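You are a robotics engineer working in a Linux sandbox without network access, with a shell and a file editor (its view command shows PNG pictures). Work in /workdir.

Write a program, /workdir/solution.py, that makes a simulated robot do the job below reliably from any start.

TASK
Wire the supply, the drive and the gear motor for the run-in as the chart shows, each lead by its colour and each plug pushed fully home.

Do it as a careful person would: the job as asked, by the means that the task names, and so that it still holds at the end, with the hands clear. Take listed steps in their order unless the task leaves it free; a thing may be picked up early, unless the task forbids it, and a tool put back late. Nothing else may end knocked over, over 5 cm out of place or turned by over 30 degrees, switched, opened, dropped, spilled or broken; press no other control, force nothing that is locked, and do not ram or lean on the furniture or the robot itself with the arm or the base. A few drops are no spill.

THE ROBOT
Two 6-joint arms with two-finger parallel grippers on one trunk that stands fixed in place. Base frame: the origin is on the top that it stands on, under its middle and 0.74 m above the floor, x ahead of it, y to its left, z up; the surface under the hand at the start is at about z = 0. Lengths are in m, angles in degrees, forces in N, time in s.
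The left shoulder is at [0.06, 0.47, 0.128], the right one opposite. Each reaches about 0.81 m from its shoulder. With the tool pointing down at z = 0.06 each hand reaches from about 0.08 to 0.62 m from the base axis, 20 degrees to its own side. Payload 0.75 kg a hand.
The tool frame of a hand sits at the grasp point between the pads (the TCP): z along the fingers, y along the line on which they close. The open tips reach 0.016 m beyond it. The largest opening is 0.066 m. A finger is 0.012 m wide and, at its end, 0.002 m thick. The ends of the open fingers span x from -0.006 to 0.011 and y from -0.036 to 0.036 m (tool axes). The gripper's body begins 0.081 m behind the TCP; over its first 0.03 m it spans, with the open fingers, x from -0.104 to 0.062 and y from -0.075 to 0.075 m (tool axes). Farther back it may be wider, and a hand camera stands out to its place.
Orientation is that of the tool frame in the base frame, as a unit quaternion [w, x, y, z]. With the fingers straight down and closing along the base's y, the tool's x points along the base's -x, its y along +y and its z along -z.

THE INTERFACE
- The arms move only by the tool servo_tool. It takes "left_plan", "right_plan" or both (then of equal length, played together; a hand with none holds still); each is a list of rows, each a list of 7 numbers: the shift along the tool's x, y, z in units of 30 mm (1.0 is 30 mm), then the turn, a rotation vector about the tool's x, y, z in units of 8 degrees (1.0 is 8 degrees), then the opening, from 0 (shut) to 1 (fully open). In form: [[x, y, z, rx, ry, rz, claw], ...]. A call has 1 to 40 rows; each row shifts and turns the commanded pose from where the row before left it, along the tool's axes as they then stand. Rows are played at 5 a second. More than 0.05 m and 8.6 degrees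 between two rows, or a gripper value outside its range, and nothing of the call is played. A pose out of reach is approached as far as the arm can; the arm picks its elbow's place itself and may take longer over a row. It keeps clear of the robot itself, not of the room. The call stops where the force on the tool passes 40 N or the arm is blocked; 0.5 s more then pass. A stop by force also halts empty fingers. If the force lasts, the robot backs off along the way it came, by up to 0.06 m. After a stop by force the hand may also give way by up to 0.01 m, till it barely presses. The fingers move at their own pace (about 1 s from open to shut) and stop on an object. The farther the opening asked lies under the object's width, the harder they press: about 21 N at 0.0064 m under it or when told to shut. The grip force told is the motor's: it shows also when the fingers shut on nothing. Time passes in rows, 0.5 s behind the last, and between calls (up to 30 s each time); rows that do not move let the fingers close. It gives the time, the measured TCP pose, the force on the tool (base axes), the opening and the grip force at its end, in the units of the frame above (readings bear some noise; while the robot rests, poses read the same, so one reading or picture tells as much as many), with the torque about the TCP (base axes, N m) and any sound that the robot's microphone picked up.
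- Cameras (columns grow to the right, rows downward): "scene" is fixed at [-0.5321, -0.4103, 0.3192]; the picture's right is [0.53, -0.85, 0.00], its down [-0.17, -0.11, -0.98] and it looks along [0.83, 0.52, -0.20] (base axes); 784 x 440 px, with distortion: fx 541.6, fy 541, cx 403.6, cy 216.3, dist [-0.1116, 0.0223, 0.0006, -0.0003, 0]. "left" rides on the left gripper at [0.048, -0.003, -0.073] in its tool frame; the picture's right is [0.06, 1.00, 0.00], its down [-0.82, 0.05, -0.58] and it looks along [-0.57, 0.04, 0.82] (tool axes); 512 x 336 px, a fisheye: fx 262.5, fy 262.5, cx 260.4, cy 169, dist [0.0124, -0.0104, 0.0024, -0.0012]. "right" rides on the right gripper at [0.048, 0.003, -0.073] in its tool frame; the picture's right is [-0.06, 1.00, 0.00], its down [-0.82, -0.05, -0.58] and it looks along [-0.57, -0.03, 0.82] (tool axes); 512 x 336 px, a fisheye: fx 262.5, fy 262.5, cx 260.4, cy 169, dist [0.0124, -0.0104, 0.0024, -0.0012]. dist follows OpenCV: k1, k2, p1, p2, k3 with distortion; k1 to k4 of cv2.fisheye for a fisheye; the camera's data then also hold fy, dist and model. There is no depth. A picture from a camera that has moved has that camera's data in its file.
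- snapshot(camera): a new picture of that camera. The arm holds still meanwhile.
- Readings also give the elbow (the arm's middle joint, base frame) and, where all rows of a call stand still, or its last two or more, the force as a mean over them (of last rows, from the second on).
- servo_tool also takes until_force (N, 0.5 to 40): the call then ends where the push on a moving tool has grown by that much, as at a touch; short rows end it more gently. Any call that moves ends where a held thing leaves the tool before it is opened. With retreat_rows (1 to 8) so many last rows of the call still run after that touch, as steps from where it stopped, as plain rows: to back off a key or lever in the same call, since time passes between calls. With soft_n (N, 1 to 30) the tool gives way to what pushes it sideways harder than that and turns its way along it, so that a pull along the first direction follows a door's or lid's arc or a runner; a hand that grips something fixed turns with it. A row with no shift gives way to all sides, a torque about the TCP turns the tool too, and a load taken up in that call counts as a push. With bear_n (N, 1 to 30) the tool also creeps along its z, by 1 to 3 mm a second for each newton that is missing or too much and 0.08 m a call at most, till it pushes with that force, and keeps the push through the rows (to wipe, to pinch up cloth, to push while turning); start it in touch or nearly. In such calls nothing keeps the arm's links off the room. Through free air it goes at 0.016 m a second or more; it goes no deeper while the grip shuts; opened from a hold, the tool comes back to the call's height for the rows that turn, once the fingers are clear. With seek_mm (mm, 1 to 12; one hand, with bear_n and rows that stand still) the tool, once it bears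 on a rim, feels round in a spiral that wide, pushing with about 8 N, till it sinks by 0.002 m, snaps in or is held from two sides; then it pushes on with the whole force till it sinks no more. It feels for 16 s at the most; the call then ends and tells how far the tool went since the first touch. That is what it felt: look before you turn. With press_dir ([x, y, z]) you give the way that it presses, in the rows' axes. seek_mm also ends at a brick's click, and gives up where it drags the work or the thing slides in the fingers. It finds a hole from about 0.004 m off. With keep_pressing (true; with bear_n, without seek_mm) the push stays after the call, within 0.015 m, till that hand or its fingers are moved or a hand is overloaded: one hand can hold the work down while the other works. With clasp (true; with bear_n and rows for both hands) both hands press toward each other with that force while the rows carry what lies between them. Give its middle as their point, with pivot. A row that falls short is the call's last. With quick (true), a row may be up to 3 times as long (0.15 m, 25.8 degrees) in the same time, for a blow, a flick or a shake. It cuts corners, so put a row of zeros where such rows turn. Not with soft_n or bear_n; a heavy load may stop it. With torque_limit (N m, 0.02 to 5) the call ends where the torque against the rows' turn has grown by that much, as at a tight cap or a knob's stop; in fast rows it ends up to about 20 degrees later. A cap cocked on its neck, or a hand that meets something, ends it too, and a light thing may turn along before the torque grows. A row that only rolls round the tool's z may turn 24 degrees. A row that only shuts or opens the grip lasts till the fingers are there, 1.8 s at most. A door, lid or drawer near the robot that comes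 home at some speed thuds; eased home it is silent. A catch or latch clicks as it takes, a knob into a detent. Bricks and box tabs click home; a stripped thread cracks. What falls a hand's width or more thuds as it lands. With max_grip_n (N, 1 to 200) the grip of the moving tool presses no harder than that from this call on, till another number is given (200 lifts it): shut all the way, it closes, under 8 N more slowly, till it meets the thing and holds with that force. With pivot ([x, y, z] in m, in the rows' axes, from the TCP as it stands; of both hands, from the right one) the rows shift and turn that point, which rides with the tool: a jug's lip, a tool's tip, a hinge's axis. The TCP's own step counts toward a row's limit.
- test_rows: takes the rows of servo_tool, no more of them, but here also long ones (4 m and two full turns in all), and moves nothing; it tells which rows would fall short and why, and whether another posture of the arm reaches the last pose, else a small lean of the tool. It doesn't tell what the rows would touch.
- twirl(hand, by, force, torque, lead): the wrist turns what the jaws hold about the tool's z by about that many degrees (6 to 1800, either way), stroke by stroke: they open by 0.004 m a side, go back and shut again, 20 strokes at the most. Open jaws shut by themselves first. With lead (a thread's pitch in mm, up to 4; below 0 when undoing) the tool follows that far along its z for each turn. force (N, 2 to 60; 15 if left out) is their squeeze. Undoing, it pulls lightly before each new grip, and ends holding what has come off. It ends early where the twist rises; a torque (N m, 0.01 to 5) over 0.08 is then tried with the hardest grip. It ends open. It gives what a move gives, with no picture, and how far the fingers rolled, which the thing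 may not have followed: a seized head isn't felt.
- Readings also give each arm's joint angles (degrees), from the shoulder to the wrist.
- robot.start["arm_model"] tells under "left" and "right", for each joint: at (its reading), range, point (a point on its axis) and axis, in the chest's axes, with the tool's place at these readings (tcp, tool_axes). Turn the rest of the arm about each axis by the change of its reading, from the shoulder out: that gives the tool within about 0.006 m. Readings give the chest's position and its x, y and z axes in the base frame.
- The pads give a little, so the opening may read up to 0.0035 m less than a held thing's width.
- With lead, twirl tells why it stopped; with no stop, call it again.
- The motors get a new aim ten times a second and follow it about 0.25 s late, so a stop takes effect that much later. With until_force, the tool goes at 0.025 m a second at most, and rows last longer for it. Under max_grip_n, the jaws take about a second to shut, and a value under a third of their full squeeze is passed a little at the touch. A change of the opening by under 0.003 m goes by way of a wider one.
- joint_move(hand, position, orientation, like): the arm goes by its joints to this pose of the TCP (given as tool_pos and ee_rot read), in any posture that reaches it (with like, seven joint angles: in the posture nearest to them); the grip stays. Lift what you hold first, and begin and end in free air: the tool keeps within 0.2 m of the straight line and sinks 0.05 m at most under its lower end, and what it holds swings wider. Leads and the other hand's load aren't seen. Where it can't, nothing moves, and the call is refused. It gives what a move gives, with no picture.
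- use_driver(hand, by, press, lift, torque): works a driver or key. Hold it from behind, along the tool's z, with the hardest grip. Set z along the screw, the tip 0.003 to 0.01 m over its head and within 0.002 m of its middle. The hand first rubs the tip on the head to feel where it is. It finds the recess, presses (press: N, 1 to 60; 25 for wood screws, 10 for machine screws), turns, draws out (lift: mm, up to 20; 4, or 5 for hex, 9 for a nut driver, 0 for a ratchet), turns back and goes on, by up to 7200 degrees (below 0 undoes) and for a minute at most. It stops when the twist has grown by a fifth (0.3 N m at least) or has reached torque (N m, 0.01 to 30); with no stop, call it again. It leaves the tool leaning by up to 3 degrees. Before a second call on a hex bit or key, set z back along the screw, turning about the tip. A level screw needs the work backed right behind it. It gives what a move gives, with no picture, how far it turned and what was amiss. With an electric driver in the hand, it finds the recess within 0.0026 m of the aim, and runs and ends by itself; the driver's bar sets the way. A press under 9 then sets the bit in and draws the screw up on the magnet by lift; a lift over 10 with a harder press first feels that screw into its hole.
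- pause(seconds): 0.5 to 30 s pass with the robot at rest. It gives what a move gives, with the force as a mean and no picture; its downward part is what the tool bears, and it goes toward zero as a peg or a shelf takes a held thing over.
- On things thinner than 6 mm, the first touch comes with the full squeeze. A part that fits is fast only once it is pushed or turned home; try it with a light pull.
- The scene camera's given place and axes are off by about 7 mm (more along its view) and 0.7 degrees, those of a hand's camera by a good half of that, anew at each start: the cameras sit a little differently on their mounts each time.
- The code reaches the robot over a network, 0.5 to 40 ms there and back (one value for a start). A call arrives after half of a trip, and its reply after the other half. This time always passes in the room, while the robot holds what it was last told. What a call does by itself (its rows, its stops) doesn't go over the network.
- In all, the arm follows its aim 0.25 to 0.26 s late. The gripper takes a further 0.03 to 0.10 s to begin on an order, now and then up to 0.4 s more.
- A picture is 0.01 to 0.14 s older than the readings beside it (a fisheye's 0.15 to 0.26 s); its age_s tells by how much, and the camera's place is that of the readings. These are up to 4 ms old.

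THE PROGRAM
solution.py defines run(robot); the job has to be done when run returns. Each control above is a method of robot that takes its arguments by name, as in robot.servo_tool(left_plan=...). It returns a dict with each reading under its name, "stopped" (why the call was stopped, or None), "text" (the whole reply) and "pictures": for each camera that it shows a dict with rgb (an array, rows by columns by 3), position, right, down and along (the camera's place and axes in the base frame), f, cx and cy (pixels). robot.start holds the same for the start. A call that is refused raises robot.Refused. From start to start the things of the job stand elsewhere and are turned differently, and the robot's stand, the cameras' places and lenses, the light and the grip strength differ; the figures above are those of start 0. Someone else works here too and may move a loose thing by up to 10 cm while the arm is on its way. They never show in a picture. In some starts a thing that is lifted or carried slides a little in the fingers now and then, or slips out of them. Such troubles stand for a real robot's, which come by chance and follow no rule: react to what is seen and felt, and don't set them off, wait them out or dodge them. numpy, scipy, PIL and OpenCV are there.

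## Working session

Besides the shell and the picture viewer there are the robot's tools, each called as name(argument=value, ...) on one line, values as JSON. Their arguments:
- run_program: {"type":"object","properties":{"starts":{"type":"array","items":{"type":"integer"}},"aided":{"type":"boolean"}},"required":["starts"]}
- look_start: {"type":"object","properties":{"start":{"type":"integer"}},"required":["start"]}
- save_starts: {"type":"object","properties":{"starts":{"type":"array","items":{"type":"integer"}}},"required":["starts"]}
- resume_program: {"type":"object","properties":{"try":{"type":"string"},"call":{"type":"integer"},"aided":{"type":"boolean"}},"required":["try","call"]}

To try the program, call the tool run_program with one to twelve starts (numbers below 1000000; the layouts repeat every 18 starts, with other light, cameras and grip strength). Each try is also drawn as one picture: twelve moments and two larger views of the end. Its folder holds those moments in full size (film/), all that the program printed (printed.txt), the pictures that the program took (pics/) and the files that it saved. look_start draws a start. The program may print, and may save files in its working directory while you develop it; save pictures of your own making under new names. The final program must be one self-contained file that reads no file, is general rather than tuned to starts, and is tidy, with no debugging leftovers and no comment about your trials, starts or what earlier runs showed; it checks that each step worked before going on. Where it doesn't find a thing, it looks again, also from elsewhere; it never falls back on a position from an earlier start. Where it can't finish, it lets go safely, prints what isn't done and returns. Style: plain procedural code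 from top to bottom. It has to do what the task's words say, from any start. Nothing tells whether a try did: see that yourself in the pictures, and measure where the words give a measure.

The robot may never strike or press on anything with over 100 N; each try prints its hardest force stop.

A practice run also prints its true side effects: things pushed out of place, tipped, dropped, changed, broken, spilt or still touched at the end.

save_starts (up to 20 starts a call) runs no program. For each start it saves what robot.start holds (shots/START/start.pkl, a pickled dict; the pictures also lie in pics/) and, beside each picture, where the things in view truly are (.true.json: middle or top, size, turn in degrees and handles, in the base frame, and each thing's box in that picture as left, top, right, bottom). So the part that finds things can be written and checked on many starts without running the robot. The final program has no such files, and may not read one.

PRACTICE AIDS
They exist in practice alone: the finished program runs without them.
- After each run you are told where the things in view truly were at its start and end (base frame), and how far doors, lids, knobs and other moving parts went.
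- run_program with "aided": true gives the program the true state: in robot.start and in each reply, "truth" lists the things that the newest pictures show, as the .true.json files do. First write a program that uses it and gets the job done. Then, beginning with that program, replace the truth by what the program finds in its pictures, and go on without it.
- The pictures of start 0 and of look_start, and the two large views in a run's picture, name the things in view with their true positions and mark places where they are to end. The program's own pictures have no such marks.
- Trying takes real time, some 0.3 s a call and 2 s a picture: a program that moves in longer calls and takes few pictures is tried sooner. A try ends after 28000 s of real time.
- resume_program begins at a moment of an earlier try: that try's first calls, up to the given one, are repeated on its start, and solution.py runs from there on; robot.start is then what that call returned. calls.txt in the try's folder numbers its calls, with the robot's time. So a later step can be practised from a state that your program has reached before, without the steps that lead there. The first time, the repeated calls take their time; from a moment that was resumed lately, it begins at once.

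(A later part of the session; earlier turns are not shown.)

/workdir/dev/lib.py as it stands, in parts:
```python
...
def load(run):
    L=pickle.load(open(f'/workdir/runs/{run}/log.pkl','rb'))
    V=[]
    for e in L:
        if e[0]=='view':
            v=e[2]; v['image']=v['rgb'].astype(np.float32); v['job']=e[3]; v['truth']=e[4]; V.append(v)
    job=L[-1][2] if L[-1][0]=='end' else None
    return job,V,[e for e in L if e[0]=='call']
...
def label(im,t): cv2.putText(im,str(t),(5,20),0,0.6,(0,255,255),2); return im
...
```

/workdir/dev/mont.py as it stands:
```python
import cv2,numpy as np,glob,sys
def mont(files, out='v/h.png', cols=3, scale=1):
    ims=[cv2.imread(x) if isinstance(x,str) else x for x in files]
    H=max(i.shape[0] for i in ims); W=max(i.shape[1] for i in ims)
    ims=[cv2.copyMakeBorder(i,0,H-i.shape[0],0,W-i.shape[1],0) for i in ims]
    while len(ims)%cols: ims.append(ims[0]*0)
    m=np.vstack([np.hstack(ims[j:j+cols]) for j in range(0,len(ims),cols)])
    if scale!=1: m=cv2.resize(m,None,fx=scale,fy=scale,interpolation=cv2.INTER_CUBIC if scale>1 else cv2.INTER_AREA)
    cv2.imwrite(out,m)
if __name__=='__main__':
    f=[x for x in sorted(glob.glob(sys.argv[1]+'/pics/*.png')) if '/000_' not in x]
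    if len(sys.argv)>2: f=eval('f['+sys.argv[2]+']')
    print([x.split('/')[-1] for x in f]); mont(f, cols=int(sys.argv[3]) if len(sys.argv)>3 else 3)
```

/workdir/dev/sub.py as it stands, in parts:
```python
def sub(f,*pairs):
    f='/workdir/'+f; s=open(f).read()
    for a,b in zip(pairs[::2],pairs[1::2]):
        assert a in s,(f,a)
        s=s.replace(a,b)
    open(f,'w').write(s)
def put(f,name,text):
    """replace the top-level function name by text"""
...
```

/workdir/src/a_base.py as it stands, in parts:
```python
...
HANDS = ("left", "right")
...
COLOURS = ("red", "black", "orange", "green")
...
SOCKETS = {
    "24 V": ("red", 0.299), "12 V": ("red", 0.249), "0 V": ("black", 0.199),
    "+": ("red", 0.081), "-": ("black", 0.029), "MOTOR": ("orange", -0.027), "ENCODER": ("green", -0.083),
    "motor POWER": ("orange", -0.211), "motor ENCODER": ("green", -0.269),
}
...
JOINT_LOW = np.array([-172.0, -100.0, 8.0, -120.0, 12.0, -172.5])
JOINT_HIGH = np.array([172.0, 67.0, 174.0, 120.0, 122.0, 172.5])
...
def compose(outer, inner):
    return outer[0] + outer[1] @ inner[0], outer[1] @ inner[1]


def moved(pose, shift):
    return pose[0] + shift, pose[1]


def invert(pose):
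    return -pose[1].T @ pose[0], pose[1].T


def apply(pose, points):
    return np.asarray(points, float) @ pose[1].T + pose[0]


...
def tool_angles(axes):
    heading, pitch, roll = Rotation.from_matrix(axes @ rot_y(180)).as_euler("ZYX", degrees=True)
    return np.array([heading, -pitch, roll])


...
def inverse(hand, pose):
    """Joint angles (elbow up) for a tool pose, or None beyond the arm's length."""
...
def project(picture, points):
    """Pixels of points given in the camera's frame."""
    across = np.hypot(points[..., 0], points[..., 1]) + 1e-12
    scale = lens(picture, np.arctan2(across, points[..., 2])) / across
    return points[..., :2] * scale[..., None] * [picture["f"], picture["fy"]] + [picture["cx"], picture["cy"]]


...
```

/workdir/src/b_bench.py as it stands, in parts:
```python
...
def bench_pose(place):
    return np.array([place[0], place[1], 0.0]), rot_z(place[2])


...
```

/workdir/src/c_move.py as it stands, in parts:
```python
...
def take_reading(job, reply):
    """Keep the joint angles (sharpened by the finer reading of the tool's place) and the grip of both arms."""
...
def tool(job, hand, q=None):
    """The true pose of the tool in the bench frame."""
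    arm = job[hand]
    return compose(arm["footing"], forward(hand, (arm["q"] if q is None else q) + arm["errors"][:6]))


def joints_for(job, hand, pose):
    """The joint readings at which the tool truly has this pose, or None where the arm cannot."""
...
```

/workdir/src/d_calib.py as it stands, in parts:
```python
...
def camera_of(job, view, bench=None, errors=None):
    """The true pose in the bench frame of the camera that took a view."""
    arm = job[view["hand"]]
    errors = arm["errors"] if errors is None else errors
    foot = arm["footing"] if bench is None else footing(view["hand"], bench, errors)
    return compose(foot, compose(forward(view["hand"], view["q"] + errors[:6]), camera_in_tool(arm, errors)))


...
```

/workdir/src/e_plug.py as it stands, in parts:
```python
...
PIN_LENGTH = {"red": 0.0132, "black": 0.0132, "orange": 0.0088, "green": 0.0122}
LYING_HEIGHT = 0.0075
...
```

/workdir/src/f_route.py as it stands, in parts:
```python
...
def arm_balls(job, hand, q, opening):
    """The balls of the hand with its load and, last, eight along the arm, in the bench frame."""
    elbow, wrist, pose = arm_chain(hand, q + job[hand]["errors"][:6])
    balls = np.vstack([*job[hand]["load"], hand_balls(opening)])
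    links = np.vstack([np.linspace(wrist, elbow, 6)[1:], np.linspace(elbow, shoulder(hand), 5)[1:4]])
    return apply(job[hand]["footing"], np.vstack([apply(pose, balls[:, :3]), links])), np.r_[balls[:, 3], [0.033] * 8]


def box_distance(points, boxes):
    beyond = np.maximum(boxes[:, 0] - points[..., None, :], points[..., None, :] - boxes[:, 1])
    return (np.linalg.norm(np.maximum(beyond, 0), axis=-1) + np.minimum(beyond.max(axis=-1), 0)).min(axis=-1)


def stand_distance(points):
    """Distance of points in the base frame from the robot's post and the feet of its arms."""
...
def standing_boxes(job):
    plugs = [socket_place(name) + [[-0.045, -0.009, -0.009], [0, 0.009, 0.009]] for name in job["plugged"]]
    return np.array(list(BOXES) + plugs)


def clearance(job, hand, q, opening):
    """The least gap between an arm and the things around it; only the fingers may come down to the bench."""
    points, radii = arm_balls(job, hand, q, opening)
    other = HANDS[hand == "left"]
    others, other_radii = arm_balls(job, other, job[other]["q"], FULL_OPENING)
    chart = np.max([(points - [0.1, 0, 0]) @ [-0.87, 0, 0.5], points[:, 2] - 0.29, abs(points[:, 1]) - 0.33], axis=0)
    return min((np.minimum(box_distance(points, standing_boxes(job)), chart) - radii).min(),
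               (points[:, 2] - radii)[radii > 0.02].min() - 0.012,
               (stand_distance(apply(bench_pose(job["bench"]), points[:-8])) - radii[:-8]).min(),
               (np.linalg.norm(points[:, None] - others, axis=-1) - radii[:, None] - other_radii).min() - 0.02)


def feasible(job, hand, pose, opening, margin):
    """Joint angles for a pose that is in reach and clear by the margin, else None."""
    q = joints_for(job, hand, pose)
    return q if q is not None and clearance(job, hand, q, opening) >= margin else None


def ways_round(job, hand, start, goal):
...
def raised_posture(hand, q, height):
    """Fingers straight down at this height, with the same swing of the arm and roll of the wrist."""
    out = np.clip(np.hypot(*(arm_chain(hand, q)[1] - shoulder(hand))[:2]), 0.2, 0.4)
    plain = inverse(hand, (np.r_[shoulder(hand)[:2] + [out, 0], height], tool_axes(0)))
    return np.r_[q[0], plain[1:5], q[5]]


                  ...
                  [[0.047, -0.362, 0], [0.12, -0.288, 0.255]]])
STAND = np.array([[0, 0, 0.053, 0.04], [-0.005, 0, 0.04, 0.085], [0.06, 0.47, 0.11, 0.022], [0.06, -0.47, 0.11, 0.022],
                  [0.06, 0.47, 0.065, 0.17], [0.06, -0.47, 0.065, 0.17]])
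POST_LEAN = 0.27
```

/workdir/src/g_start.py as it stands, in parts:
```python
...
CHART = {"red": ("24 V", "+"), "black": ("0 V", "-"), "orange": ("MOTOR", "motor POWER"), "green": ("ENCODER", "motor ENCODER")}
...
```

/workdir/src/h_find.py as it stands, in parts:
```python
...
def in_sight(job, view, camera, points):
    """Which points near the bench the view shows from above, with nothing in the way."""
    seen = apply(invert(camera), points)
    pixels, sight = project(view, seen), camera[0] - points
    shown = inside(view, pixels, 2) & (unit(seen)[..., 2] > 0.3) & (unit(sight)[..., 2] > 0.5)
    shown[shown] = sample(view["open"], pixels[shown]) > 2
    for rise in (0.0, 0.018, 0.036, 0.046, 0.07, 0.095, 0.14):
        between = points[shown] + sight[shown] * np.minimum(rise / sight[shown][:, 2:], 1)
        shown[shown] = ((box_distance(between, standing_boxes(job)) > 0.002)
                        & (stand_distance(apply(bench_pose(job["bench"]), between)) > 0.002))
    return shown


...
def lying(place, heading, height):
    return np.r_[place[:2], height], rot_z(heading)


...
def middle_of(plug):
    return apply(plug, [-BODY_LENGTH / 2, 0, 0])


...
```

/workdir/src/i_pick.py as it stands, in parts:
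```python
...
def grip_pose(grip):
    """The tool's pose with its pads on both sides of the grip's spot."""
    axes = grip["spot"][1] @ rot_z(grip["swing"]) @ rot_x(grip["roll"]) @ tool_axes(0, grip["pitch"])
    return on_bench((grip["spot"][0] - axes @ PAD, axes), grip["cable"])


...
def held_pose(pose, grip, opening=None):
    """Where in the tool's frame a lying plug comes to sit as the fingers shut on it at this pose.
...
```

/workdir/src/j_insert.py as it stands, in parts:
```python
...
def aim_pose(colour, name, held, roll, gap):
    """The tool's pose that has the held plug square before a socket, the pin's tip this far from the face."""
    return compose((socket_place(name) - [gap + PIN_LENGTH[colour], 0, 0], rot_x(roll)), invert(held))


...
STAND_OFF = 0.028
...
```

```bash
cd /workdir; export OMP_NUM_THREADS=1; cat > /tmp/b.py <<'E'
import sys,re; sys.path.insert(0,'/workdir/dev')
from lib import *
for s in (0,3,5,1):
    job,V,C=load(f'021_start{s}')
    for h in HANDS: job[h]['load']=[]
    worst=[]
    for c in C:
        r=c[4]; odd=[k for k in r if 'reach' in k]
        take_reading(job,r)
        hs=[h for h in HANDS if h+'_plan' in c[3]]
        if not hs: continue
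        h=hs[0]
        pts,rad=arm_balls(job,h,job[h]['q'],job[h]['opening']); P=apply(bench_pose(job['bench']),pts)
        pole=np.hypot(P[:,0]+POST_LEAN*P[:,2],P[:,1])-0.022-rad
        d=stand_distance(P)-rad; d[-3:]=1
        k=int(np.argmin(d))
        if odd: print(s,c[1],h,'gap %.3f ball %d of %d'%(d[k],k,len(d)),P[k],'pole %.3f'%pole.min(),int(pole.argmin()),r[odd[0]][-75:], tool(job,h)[0],tool_angles(tool(job,h)[1]).round())
        else: worst.append((round(float(d[k]),3),c[1],k,P[k].round(3).tolist()))
    print('  ok:',sorted(worst)[:6])
E
python3 /tmp/b.py; grep -n "body" runs/021_start3/printed.txt | grep "!!" | cut -c1-400 | head -2
```

```text
0 157 right gap 0.018 ball 2 of 30 [0.046 0.032 0.099] pole 0.025 15  30: the arm would meet the robot's body; short by 0.009 m and 1.0 degrees) [-0.161  0.041  0.101] [89. 17.  0.]
0 159 right gap 0.016 ball 2 of 30 [0.045 0.032 0.098] pole 0.023 15 w 1: the arm would meet the robot's body; short by 0.014 m and 2.0 degrees) [-0.163  0.041  0.1  ] [90. 15. -0.]
  ok: [(0.007, 221, 19, [0.052, 0.043, 0.09]), (0.008, 220, 19, [0.052, 0.043, 0.09]), (0.01, 219, 19, [0.054, 0.042, 0.096]), (0.013, 105, 12, [0.059, 0.002, 0.115]), (0.014, 104, 12, [0.059, 0.003, 0.116]), (0.017, 103, 12, [0.058, 0.004, 0.12])]
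3 341 right gap 0.017 ball 0 of 30 [ 0.047 -0.054  0.038] pole 0.051 16 w 5: the arm would meet the robot's body; short by 0.008 m and 2.0 degrees) [-0.166 -0.001  0.05 ] [102.  27.  -6.]
3 347 right gap 0.012 ball 2 of 30 [ 0.05  -0.052  0.035] pole 0.049 0 w 2: the arm would meet the robot's body; short by 0.004 m and 0.0 degrees) [-0.162  0.012  0.035] [97. 19.  5.]
3 356 right gap 0.012 ball 0 of 30 [ 0.049 -0.046  0.022] pole 0.047 0 w 3: the arm would meet the robot's body; short by 0.006 m and 1.0 degrees) [-0.159  0.014  0.031] [106.  13.  12.]
  ok: [(0.009, 268, 12, [0.047, -0.025, 0.114]), (0.009, 269, 12, [0.048, -0.026, 0.114]), (0.01, 42, 6, [0.1, -0.355, 0.008]), (0.01, 43, 6, [0.108, -0.358, 0.008]), (0.012, 41, 6, [0.099, -0.352, 0.014]), (0.012, 349, 3, [0.049, -0.056, 0.049])]
5 160 right gap 0.038 ball 22 of 30 [0.017 0.006 0.281] pole 0.038 22 w 2: the arm would meet the robot's body; short by 0.013 m and 0.0 degrees) [-0.171  0.189  0.091] [100.  18. -18.]
5 162 right gap 0.036 ball 22 of 30 [0.015 0.006 0.282] pole 0.036 22 w 1: the arm would meet the robot's body; short by 0.017 m and 0.0 degrees) [-0.174  0.186  0.091] [100.  17. -18.]
  ok: [(0.026, 359, 12, [0.135, -0.382, 0.176]), (0.027, 360, 12, [0.135, -0.381, 0.147]), (0.029, 312, 18, [0.047, 0.08, 0.109]), (0.029, 313, 18, [0.047, 0.08, 0.109]), (0.03, 284, 12, [0.081, -0.014, 0.114]), (0.03, 309, 19, [0.048, 0.072, 0.107])]
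  ok: [(0.017, 362, 15, [0.057, -0.028, 0.117]), (0.018, 360, 15, [0.058, -0.027, 0.117]), (0.018, 361, 15, [0.058, -0.028, 0.117]), (0.018, 372, 15, [0.062, -0.028, 0.112]), (0.019, 206, 15, [0.07, 0.001, 0.112]), (0.019, 371, 15, [0.063, -0.029, 0.114])]
189:   !! call 341 None [('right hand out of reach, approached as far as the arm can', "row 5 (row 5: the arm would meet the robot's body; short by 0.008 m and 2.0 degrees)")]
194:   !! call 347 None [('right hand out of reach, approached as far as the arm can', "row 2 (row 2: the arm would meet the robot's body; short by 0.004 m and 0.0 degrees)")]
```

```bash
cd /workdir; export OMP_NUM_THREADS=1; cat > /tmp/b.py <<'E'
import sys,re; sys.path.insert(0,'/workdir/dev')
from lib import *
job=pickle.load(open('runs/021_start1/check59.pkl','rb'))
for h in HANDS: job[h]['q']=raised_posture(h,np.zeros(6),0.32)
job['plugged']=[]
def why(h,pose):
    q=inverse(h,compose(invert(job[h]['footing']),pose))
    if q is None: return 'far'
    q=q-job[h]['errors'][:6]
    if np.any(q<JOINT_LOW) or np.any(q>JOINT_HIGH): return 'j%d'%(1+np.argmax((q<JOINT_LOW)|(q>JOINT_HIGH)))
    return '%.0f'%(1000*clearance(job,h,q,0.024))
for name in SOCKETS:
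    c=SOCKETS[name][0]
    for h in HANDS:
        row=[]
        for pitch in (10,14,19,23,27,32):
            plug=lying(np.array([-0.1,0]),0,LYING_HEIGHT)
            g=dict(hand=h,colour=c,plug=plug,spot=(middle_of(plug),plug[1]),cable=False,swing=0,pitch=pitch,roll=0)
            held=held_pose(grip_pose(g),g)
            row.append('%4s/%4s'%(why(h,aim_pose(c,name,held,0,-PIN_LENGTH[c])),why(h,moved(aim_pose(c,name,held,0,STAND_OFF),[0,0,0.03]))))
        print('%14s %5s'%(name,h),'  '.join(row))
E
python3 /tmp/b.py
```

```text
          24 V  left    2/  44     5/  46     5/  46     5/  46     5/  46     5/  46
          24 V right  far/ far   far/ far   far/ far   far/ far   far/ far   far/ far
          12 V  left    2/  44     5/  46     5/  46     5/  46     5/  46     5/  46
          12 V right  far/ far   far/ far   far/ far   far/ far   far/ far   far/ far
           0 V  left    2/  44     5/  46     5/  46     5/  46     5/  46     5/  46
           0 V right  far/ far   far/ far   far/ far   far/ far   far/ far   far/ far
             +  left    2/  46     5/  46     5/  46     5/  46     5/  46     5/  46
             + right    2/  46     5/  46     5/  46     5/  46     5/  46     5/  46
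             -  left    2/  46     5/  46     5/  46     5/  46     5/  46     5/  46
             - right    2/  46     5/  46     5/  46     5/  46     5/  46     5/  46
         MOTOR  left    2/  42     5/  42     5/  42     5/  42     5/  42     5/  42
         MOTOR right    2/  42     5/  42     5/  42     5/  42     5/  42     5/  42
       ENCODER  left  far/ far   far/ far   far/ far   far/ far   far/ far   far/ far
       ENCODER right    2/  45     5/  45     5/  45     5/  45     5/  45     5/  45
   motor POWER  left  far/ far   far/ far   far/ far   far/ far   far/ far   far/ far
   motor POWER right    2/  42     5/  42     5/  42     5/  42     5/  42     5/  42
 motor ENCODER  left  far/ far   far/ far   far/ far   far/ far   far/ far   far/ far
 motor ENCODER right  -13/  13   -10/  22    -2/  34     5/  29     5/  24     5/  18
```

```bash
cd /workdir; grep -v "^checkpoint" runs/021_start3/printed.txt | sed -n '/^\[65\] GRIP/,/^\[145\] GRIP/p' | cut -c1-130 | head -50; echo; grep -v "^checkpoint" runs/021_start5/printed.txt | sed -n '/^\[36\] GRIP/,/^\[46\]/p;/^\[75\] GRIP/,/^\[94\] GRIP/p;/^\[218\] GRIP/,/^\[247\] GRIP/p' | cut -c1-130;  grep -h "seat\|home" runs/021_start[035]/printed.txt | paste - - | cut -c1-150
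```

```text
[65] GRIP left orange MOTOR body [-0.025  0.067] 59 swing/pitch/roll -10 27 -11 open 0.034 cost 2.3
[69] close fit 1.0 [0.2 0.6 0. ] 0.2
[72] shut 0.0143 [-0.5 -0.2 -0.6]
[76]    held 1.0 [  8.5   0.1 -19. ] [-0.1 27.4 -0. ]
[76]    tip [-30.3  -0.7  -0.3] off [ 0.8  0.1 -0.4]
[82]    push 2 [-0.2 -0.1 -0.1] [-2.6  3.2  2.5] [0. 0. 0.]
[83]    push 5 [ 0.6 -0.1 -0.4] [-4.  16.  -0.4] [0. 0. 0.]
[84]    push 8 [ 1.  -0.  -0.4] [-2.6 -6.6 -2.1] [0. 0. 0.]
[85]    held 0.78 [  8.    0.1 -16.1] [ 0.2 27.4  0.1]
[85]    held 0.78 [  8.5   0.1 -15.4] [ 0.2 25.1  0.1]
[85]    held 0.75 [  8.6   0.  -14.8] [ 0.  23.9  0. ]
[85]    tip [ 0.4 -0.1  1.8] off [-0.3  0.1 -0.3]
[87]    held 1.0 [  7.6   0.1 -17. ] [ 0. 28.  0.]
[87]    tip [-27.5   2.6  -3. ] off [ 0.1  0.  -0.1]
[93]    push 2 [-0.8 -0.2  0.2] [-3.4 13.5 -0.6] [0. 0. 0.]
[94]    push 5 [ 0.  -0.2  0. ] [-3.9 14.6  1.7] [0. 0. 0.]
[95]    push 8 [ 0.4 -0.3  0.2] [-6.6 17.8  1.3] [0. 0. 0.]
[96]    held 0.77 [  7.6   0.2 -15.9] [ 0.6 27.8  0.3]
[96]    held 0.8 [  8.5   0.1 -14.6] [ 0.3 23.4  0.1]
[96]    held 0.78 [  8.8   0.2 -13.9] [ 0.5 21.9  0.2]
[96]    tip [ 0.2 -0.2  1.1] off [-0.2  0.1 -0.1]
[98]    held 0.96 [  7.3   0.1 -16.3] [ 0.6 28.1  0.3]
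[98]    tip [-28.3   0.6  -0.2] off [ 0.5 -0.1 -0.2]
[102]    push 2 [-2.1 -0.2 -0.8] [-4.7 15.2  2.7] [0. 0. 0.]
[103]    held 0.79 [  7.9   0.4 -17. ] [ 0.9 27.9  0.4]
[103]    held 0.88 [  9.1   0.2 -16. ] [ 0.4 22.8  0.2]
[103]    tip [-0.6 -0.   0.1] off [-0.3  0.  -0.1]
[105]    held 0.92 [  7.6   0.1 -17.1] [ 0.4 28.1  0.2]
[105]    tip [-29.6  -1.5  -0.4] off [ 1.6 -0.  -0.9]
[112]    push 2 [-2.6 -0.3  0.6] [-5.8 16.4  4.2] [0. 0. 0.]
[113]    held 0.82 [  7.7   0.3 -17.6] [ 0.8 27.8  0.4]
[113]    held 0.83 [  9.1   0.2 -15.9] [ 0.4 20.7  0.2]
[113]    held 0.83 [  9.6   0.1 -15.4] [ 0.2 18.4  0.1]
[113]    tip [-0.5 -0.3 -1.8] off [-0.2  0.1 -0.1]
[115]    held 0.9 [  7.5   0.1 -16.6] [ 0.6 27.3  0.3]
[115]    tip [-27.8  -0.1  -0.3] off [ 0.3 -0.  -0.3]
[122]    push 2 [-1.  -1.  -0.1] [-3.5 -1.6  3.8] [0. 0. 0.]
[123]    push 5 [-0.3 -1.  -0.2] [-5.1 12.7  0.2] [0. 0. 0.]
[124]    push 8 [ 0.2 -1.1 -0.4] [-5.8  6.7  5.1] [0. 0. 0.]
[125]    held 0.8 [  7.4   0.4 -15.7] [ 1.  27.1  0.5]
[125]    held 0.78 [  8.3   0.3 -14.3] [ 0.6 22.6  0.3]
[125]    held 0.83 [  8.4   0.4 -14.1] [ 0.8 21.7  0.4]
[125]    tip [0.2 0.4 0.3] off [-0.2  0.1 -0.2]
[127]    held 1.0 [  7.3   0.1 -16. ] [ 0.3 27.3  0.1]
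[127]    tip [-27.4   0.3  -1.8] off [ 0.5 -0.1 -0.4]
[134]    push 2 [-2.   1.1 -1.3] [-5.7 18.   0.1] [0. 0. 0.]
[135]    held 0.88 [  7.5   0.2 -16.8] [ 0.8 26.9  0.4]
[135]    tip [-0.8 -0.4 -2.1] off [-0.2  0.2 -0.2]
[142] == LEAD orange ['motor POWER'] {'red': 0, 'black': 0, 'orange': 1, 'green': 0}
[145] survey right -0.11 0.06 0 [(array([-0.1  , -0.068]), 3, np.float64(1.0))]

[36] GRIP right orange motor POWER body [-0.102 -0.139] -91 swing/pitch/roll 0 19 0 open 0.031 cost 0.0
[40] close fit 1.0 [-0.2 -0.1  0. ] -0.2
[44] == LEAD black [] {'red': 0, 'black': 0, 'orange': 1, 'green': 0}
[46] survey right -0.11 0.06 0 [(array([-0.041, -0.19 ]), -89, np.float64(1.0))]
[75] GRIP right black - body [-0.042 -0.19 ] -88 swing/pitch/roll 10 19 11 open 0.034 cost 1.2
[80] close fit 0.98 [ 0.2 -0.7  0. ] 0.1
[83] shut 0.014 [0.5 0.  0.5]
[87]    held 0.64 [ 10.5  -0.2 -15.6] [-1.  17.5 -0.3]
[87]    held 0.91 [ 11.9  -0.2 -13.9] [-0.9  1.2 -0.2]
[87]    tip [-29.3  -2.7   7.4] off [0.1 0.3 0. ]
[87]    lost, or no room to push
[94] == LEAD orange [] {'red': 0, 'black': 1, 'orange': 1, 'green': 0}
[94] GRIP left orange MOTOR body [-0.023  0.194] 59 swing/pitch/roll -10 27 -18 open 0.034 cost 2.7
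[218] GRIP right black - body [-0.1   -0.063] -91 swing/pitch/roll 0 19 -5 open 0.024 cost 2.1
[222] close fit 0.82 [0.2 0.  0. ] 0.3
[225] shut 0.0141 [ 0.4 -0.8 -0.8]
   !! call 227 None [('heard', 'thud')]
[229]    held 0.84 [ 10.4  -0.2 -15.9] [-0.6 19.3 -0.2]
[229]    held 0.84 [ 10.3  -0.2 -15.9] [-0.5 19.5 -0.2]
[229]    held 0.86 [ 10.4  -0.2 -15.9] [-0.6 19.6 -0.2]
[229]    tip [-27.1  -2.2  -0.4] off [-0.2  0.2 -0.3]
[236]    push 2 [ 1.5 -0.  -0.2] [ -3.2 -10.1  -0.1] [0. 0. 0.]
[237]    push 5 [ 1.8 -0.  -0.1] [ -5.2 -11.    4.8] [0. 0. 0.]
[238]    push 8 [ 3.8 -0.2 -0.1] [ -6.7 -13.7   4.4] [0. 0. 0.]
[239]    push 12 [ 6.8 -0.3  0.2] [ -7.5 -16.4   2.9] [ 0.   0.1 -0.1]
[240]    push 16 [ 8.1 -0.1  0.1] [ -8.9 -13.3   7.3] [ 0.   0.3 -0.4]
[241]    push 20 [ 9.1 -0.1 -0.4] [-10.8 -12.7   7.8] [ 0.   0.3 -0.7]
   !! call 242 None [('heard', 'snap')]
[242]    push 24 [13.6 -0.  -0.3] [-11.7 -18.7   5.9] [ 0.   0.4 -0.7]
[243]    seat [13.5  0.1 -0.6] [-15.7 -21.    7.1]
[247]    home? - 0.9 [-0.  -0.3  0.1] [-0.9 -0.3  1.7]
[247] == LEAD red ['MOTOR', 'motor POWER', '0 V', '-'] {'red': 1, 'black': 2, 'orange': 1, 'green': 1}
[247] GRIP left red 24 V body [-0.097  0.271] 90 swing/pitch/roll 0 19 0 open 0.031 cost 0.0
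[62]    seat [13.6  1.1 -0.6] [-19.  -14.    5.5]	[66]    home? - 1.0 [-0.   0.1  0.1] [ 0.5 -0.3 -0.2]
[94]    seat [16.6  0.3 -3.1] [-23.9  12.6   8.9]	[98]    home? 0 V 0.93 [-0.7  0.   0.2] [ 0.2 -0.6  0.3]
[124]    seat [13.4 -0.9 -1.2] [-17.4  15.    5.8]	[128]    home? + 1.0 [ 0.1 -0.3  0. ] [ 0.  -0.1  1.2]
[151]    seat [17.3  0.3 -2.9] [-24.6   7.2   7.4]	[155]    home? 24 V 0.98 [0.2 0.  0. ] [-0.1 -0.1  0.4]
[182]    seat [ 9.1  0.9 -0.5] [-14.7 -17.6   5.9]	[186]    home? MOTOR 0.96 [0.  0.  0.1] [ 0.  -0.3 -1.1]
[208]    seat [11.4 -0.2 -3.1] [-23.5 -14.8  11.4]	[212]    home? motor POWER 0.86 [-1.3  0.   0.1] [ 0.3 -0.3 -0.9]
[236]    seat [12.1  1.1 -0.6] [-15.4 -13.5   6.5]	[240]    home? ENCODER 0.92 [0.1 0.4 0.1] [ 2.8 -0.4 -1. ]
[281]    seat [16.9  0.7 -3.3] [-25.5  -8.4   7.9]	[285]    home? motor ENCODER 0.98 [-1.  -0.1  0.1] [ 3.8 -0.4 -0.8]
[58]    seat [11.4 -0.4 -3.6] [-32.2 -12.3  15.2]	[62]    home? motor POWER 1.0 [-1.4 -0.1  0.1] [ 0.1 -0.4 -0.9]
[169]    seat [ 9.6 -0.3 -0.5] [-16.5 -17.    6.3]	[173]    home? MOTOR 0.98 [0.7 0.  0.1] [ 0.6 -0.2 -0.1]
[199]    seat [13.5 -0.1 -0.7] [-16.2 -18.2   4.2]	[203]    home? - 1.0 [ 0.2 -0.   0.1] [-0.5 -0.3  0.3]
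[229]    seat [13.5  0.  -0.9] [-20.5  15.4  10.2]	[233]    home? 0 V 0.92 [-0.2 -0.1  0.1] [ 0.3 -0.3  0. ]
[256]    seat [13.6  0.1 -1.6] [-26.3  10.4   8.5]	[260]    home? 24 V 0.98 [0.3 0.  0. ] [ 0.1 -0.  -0.1]
[285]    seat [13.1 -0.1 -0.4] [-13.2  14.7   5.3]	[289]    home? + 1.0 [ 0.3 -0.   0. ] [ 0.2 -0.1  0.3]
[330]    seat [17.1 -0.2 -4.5] [-35.3  -9.7  13.2]	[334]    home? motor ENCODER 0.7 [-1.6  0.1  0.1] [-0.6 -0.3 -1.3]
[398]    seat [13.   0.  -0.8] [-19.2 -14.1  10.2]	[402]    home? ENCODER 0.87 [0.8 0.2 0. ] [-0.6 -0.2 -0.4]
[121]    seat [14.1 -0.2 -3.1] [-16.   27.3   2.9]	[125]    home? MOTOR 0.97 [-0.2 -0.   0.1] [-0.5 -0.5 -0.7]
[150]    seat [ 9.4 -0.3 -2.6] [-31.2 -10.3  13.4]	[154]    home? motor POWER 1.0 [-0.8 -0.1  0.1] [-0.1 -0.3 -0.7]
[193]    seat [13.4 -0.2 -1.1] [-23.9  16.4   5.8]	[197]    home? 0 V 0.88 [-0.4  0.1  0.1] [ 0.2 -0.3  0.7]
[243]    seat [13.5  0.1 -0.6] [-15.7 -21.    7.1]	[247]    home? - 0.9 [-0.  -0.3  0.1] [-0.9 -0.3  1.7]
[271]    seat [13.6 -0.5 -2. ] [-30.3  13.4  14.4]	[275]    home? 24 V 0.96 [-0.5  0.1  0.1] [-0.2 -0.2  0.4]
[302]    seat [13.5  0.6 -0.5] [-14.9 -15.4   6.6]	[306]    home? + 1.0 [ 0.3 -0.1  0. ] [-0.1 -0.1 -0.9]
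[327]    seat [12.1  0.6 -1.1] [-20.3 -16.   12. ]	[331]    home? ENCODER 0.79 [0.2 0.  0. ] [-0.1 -0.1 -0.9]
[372]    seat [17.2  0.1 -3.9] [-34.3  -7.2  12.4]	[376]    home? motor ENCODER 0.82 [-0.7  0.   0.2] [-1.  -0.6 -1.2]
```

```bash
cd /workdir; export OMP_NUM_THREADS=1; cat > /tmp/b.py <<'E'
import sys,re; sys.path.insert(0,'/workdir/dev')
from lib import *
ims=[]
for s,ns in ((1,(199,425,427)),(3,(262,307,311)),(0,(130,242,259))):
    job,V,C=load(f'021_start{s}')
    for v in V:
        if v['n'] in ns:
            j=v['job']; cam=camera_of(j,v); im=np.clip(v['rgb'][...,::-1]*1.25,0,255).astype(np.uint8).copy()
            for c in COLOURS:
                if all(n in j['plugged'] for n in CHART[c]):
                    e=[SOCKETS[n][1] for n in CHART[c]]; a=abs(e[0]-e[1])/2; b=np.sqrt(2*(0.31/np.pi)**2-a*a); t=np.linspace(0,np.pi,25)
                    P=np.c_[-0.04-b*np.sin(t),np.mean(e)+a*np.cos(t),0.048-0.03*np.sin(t)**2]
                    for p in project(v,apply(invert(cam),P)): cv2.circle(im,tuple(np.round(p).astype(int).tolist()),2,(0,255,255),-1)
            ims.append(label(im,'%d:%d'%(s,v['n'])))
mont(ims,cols=3)
E
python3 /tmp/b.py
```

```text
(no output)
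```

View /workdir/v/h.png

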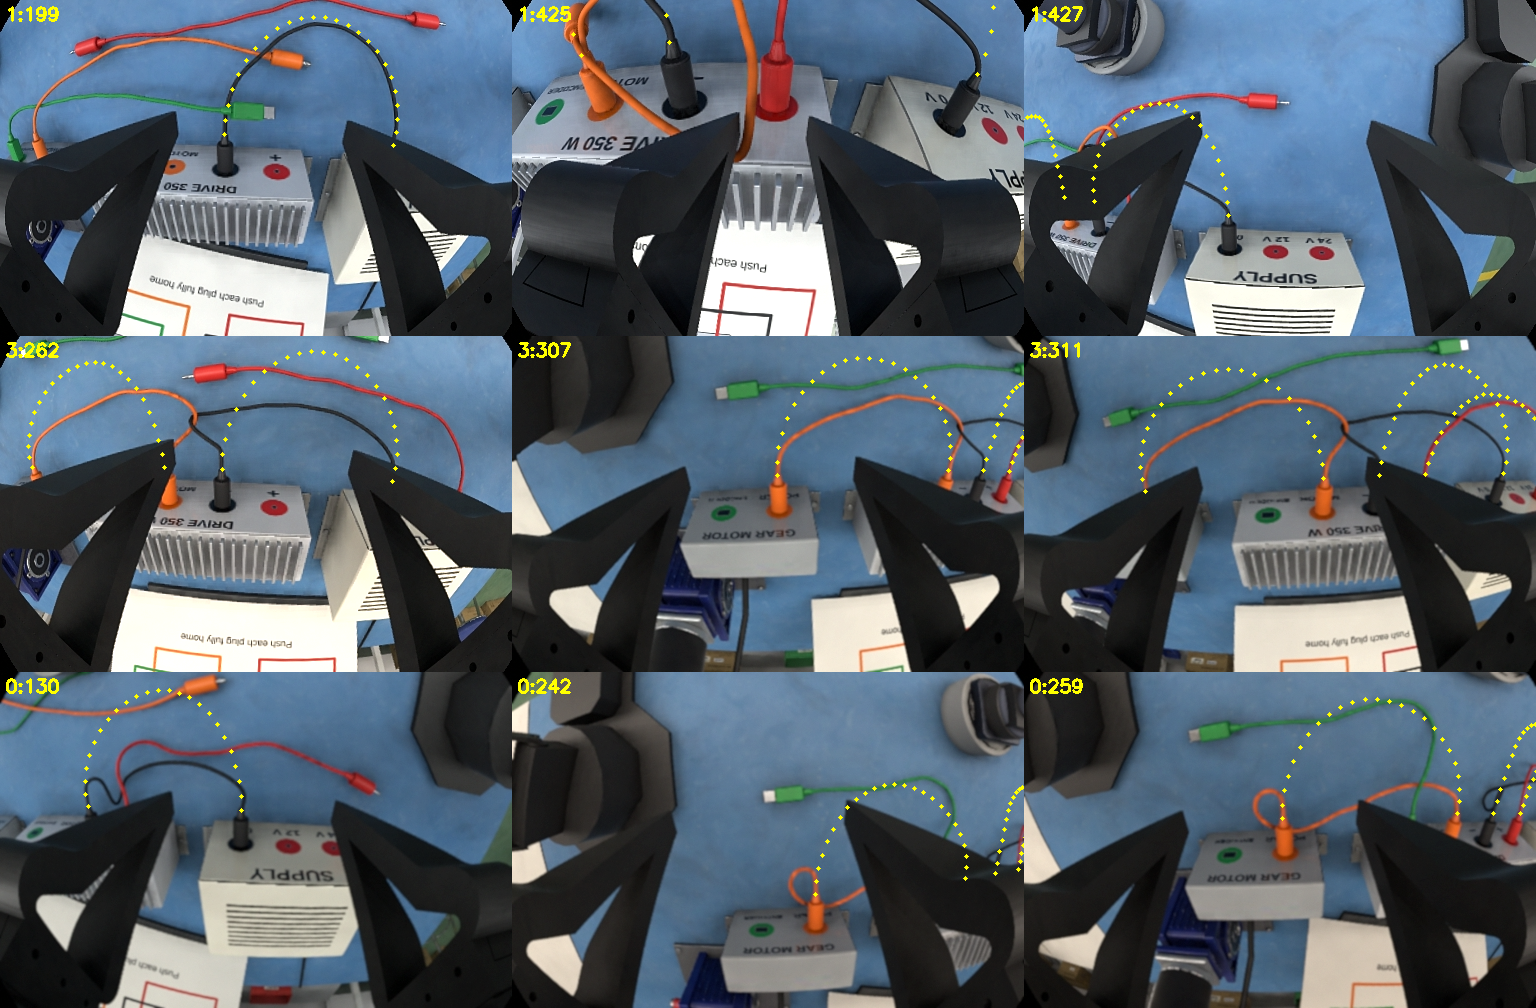

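```bash
cd /workdir; cat dev/sub.py; cp -r src dev/src_021; python3 - <<'E'
import sys; sys.path.insert(0,'dev')
from sub import *
# ---- clearance
sub('src/f_route.py',
"""               (stand_distance(apply(bench_pose(job["bench"]), points[:-8])) - radii[:-8]).min(),
""","""               (stand_distance(apply(bench_pose(job["bench"]), points[:-8])) - radii[:-8]).min(),
               (post_distance(apply(bench_pose(job["bench"]), points)) - np.r_[np.maximum(radii[:-8], 0.023), [0.075] * 8]).min(),
""")
put('src/f_route.py','stand_distance','''def drum_distance(points, drums):
    off = np.linalg.norm(points[..., None, :2] - drums[:, :2], axis=-1) - drums[:, 2]
    above = points[..., 2:] - drums[:, 3]
    return (np.hypot(np.maximum(off, 0), np.maximum(above, 0)) + np.minimum(np.maximum(off, above), 0)).min(axis=-1)


def post_distance(points):
    """Distance of points in the base frame from the robot's post."""
    return np.minimum(drum_distance(points, POST_FOOT), np.hypot(points[..., 0] + POST_LEAN * points[..., 2], points[..., 1]) - 0.022)
''')
sub('src/f_route.py','(stand_distance(apply(bench_pose(job["bench"]), points[:-8])) - radii[:-8]).min()','(drum_distance(in_base[:-8], ARM_FEET) - radii[:-8]).min()',
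 'post_distance(apply(bench_pose(job["bench"]), points))','post_distance(in_base)',
 '''    other = HANDS[hand == "left"]
''','''    other, in_base = HANDS[hand == "left"], apply(bench_pose(job["bench"]), points)
''',
'''STAND = np.array([[0, 0, 0.053, 0.04], [-0.005, 0, 0.04, 0.085], [0.06, 0.47, 0.11, 0.022], [0.06, -0.47, 0.11, 0.022],
                  [0.06, 0.47, 0.065, 0.17], [0.06, -0.47, 0.065, 0.17]])''',
'''POST_FOOT = np.array([[0, 0, 0.053, 0.04], [-0.005, 0, 0.04, 0.085]])
ARM_FEET = np.array([[0.06, y, radius, height] for y in (0.47, -0.47) for radius, height in ((0.11, 0.022), (0.065, 0.17))])''',
'''    q = joints_for(job, hand, pose)
    return q if q is not None and clearance(job, hand, q, opening) >= margin else None''',
'''    q = joints_for(job, hand, pose)
    if q is None or np.min([q - JOINT_LOW, JOINT_HIGH - q]) < min(3.0, 600 * margin):
        return None
    return q if clearance(job, hand, q, opening) >= margin else None''')
sub('src/h_find.py','''        shown[shown] = ((box_distance(between, standing_boxes(job)) > 0.002)
                        & (stand_distance(apply(bench_pose(job["bench"]), between)) > 0.002))''',
'''        in_base = apply(bench_pose(job["bench"]), between)
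        shown[shown] = np.min([box_distance(between, standing_boxes(job)), post_distance(in_base), drum_distance(in_base, ARM_FEET)], axis=0) > 0.002''')
E
grep -n "STAND\b\|stand_distance" src/*.py
```

```text
def sub(f,*pairs):
    f='/workdir/'+f; s=open(f).read()
    for a,b in zip(pairs[::2],pairs[1::2]):
        assert a in s,(f,a)
        s=s.replace(a,b)
    open(f,'w').write(s)
def put(f,name,text):
    """replace the top-level function name by text"""
    import re
    f='/workdir/'+f; s=open(f).read()
    a=s.index('def %s('%name); m=re.search(r'\n\n\n(?=\S)',s[a:]); b=a+m.start() if m else len(s.rstrip('\n'))
    text=text.strip('\n')
    s=s[:a]+text+s[b:] if text else s[:a]+s[b+3:]
    open(f,'w').write(s)
```

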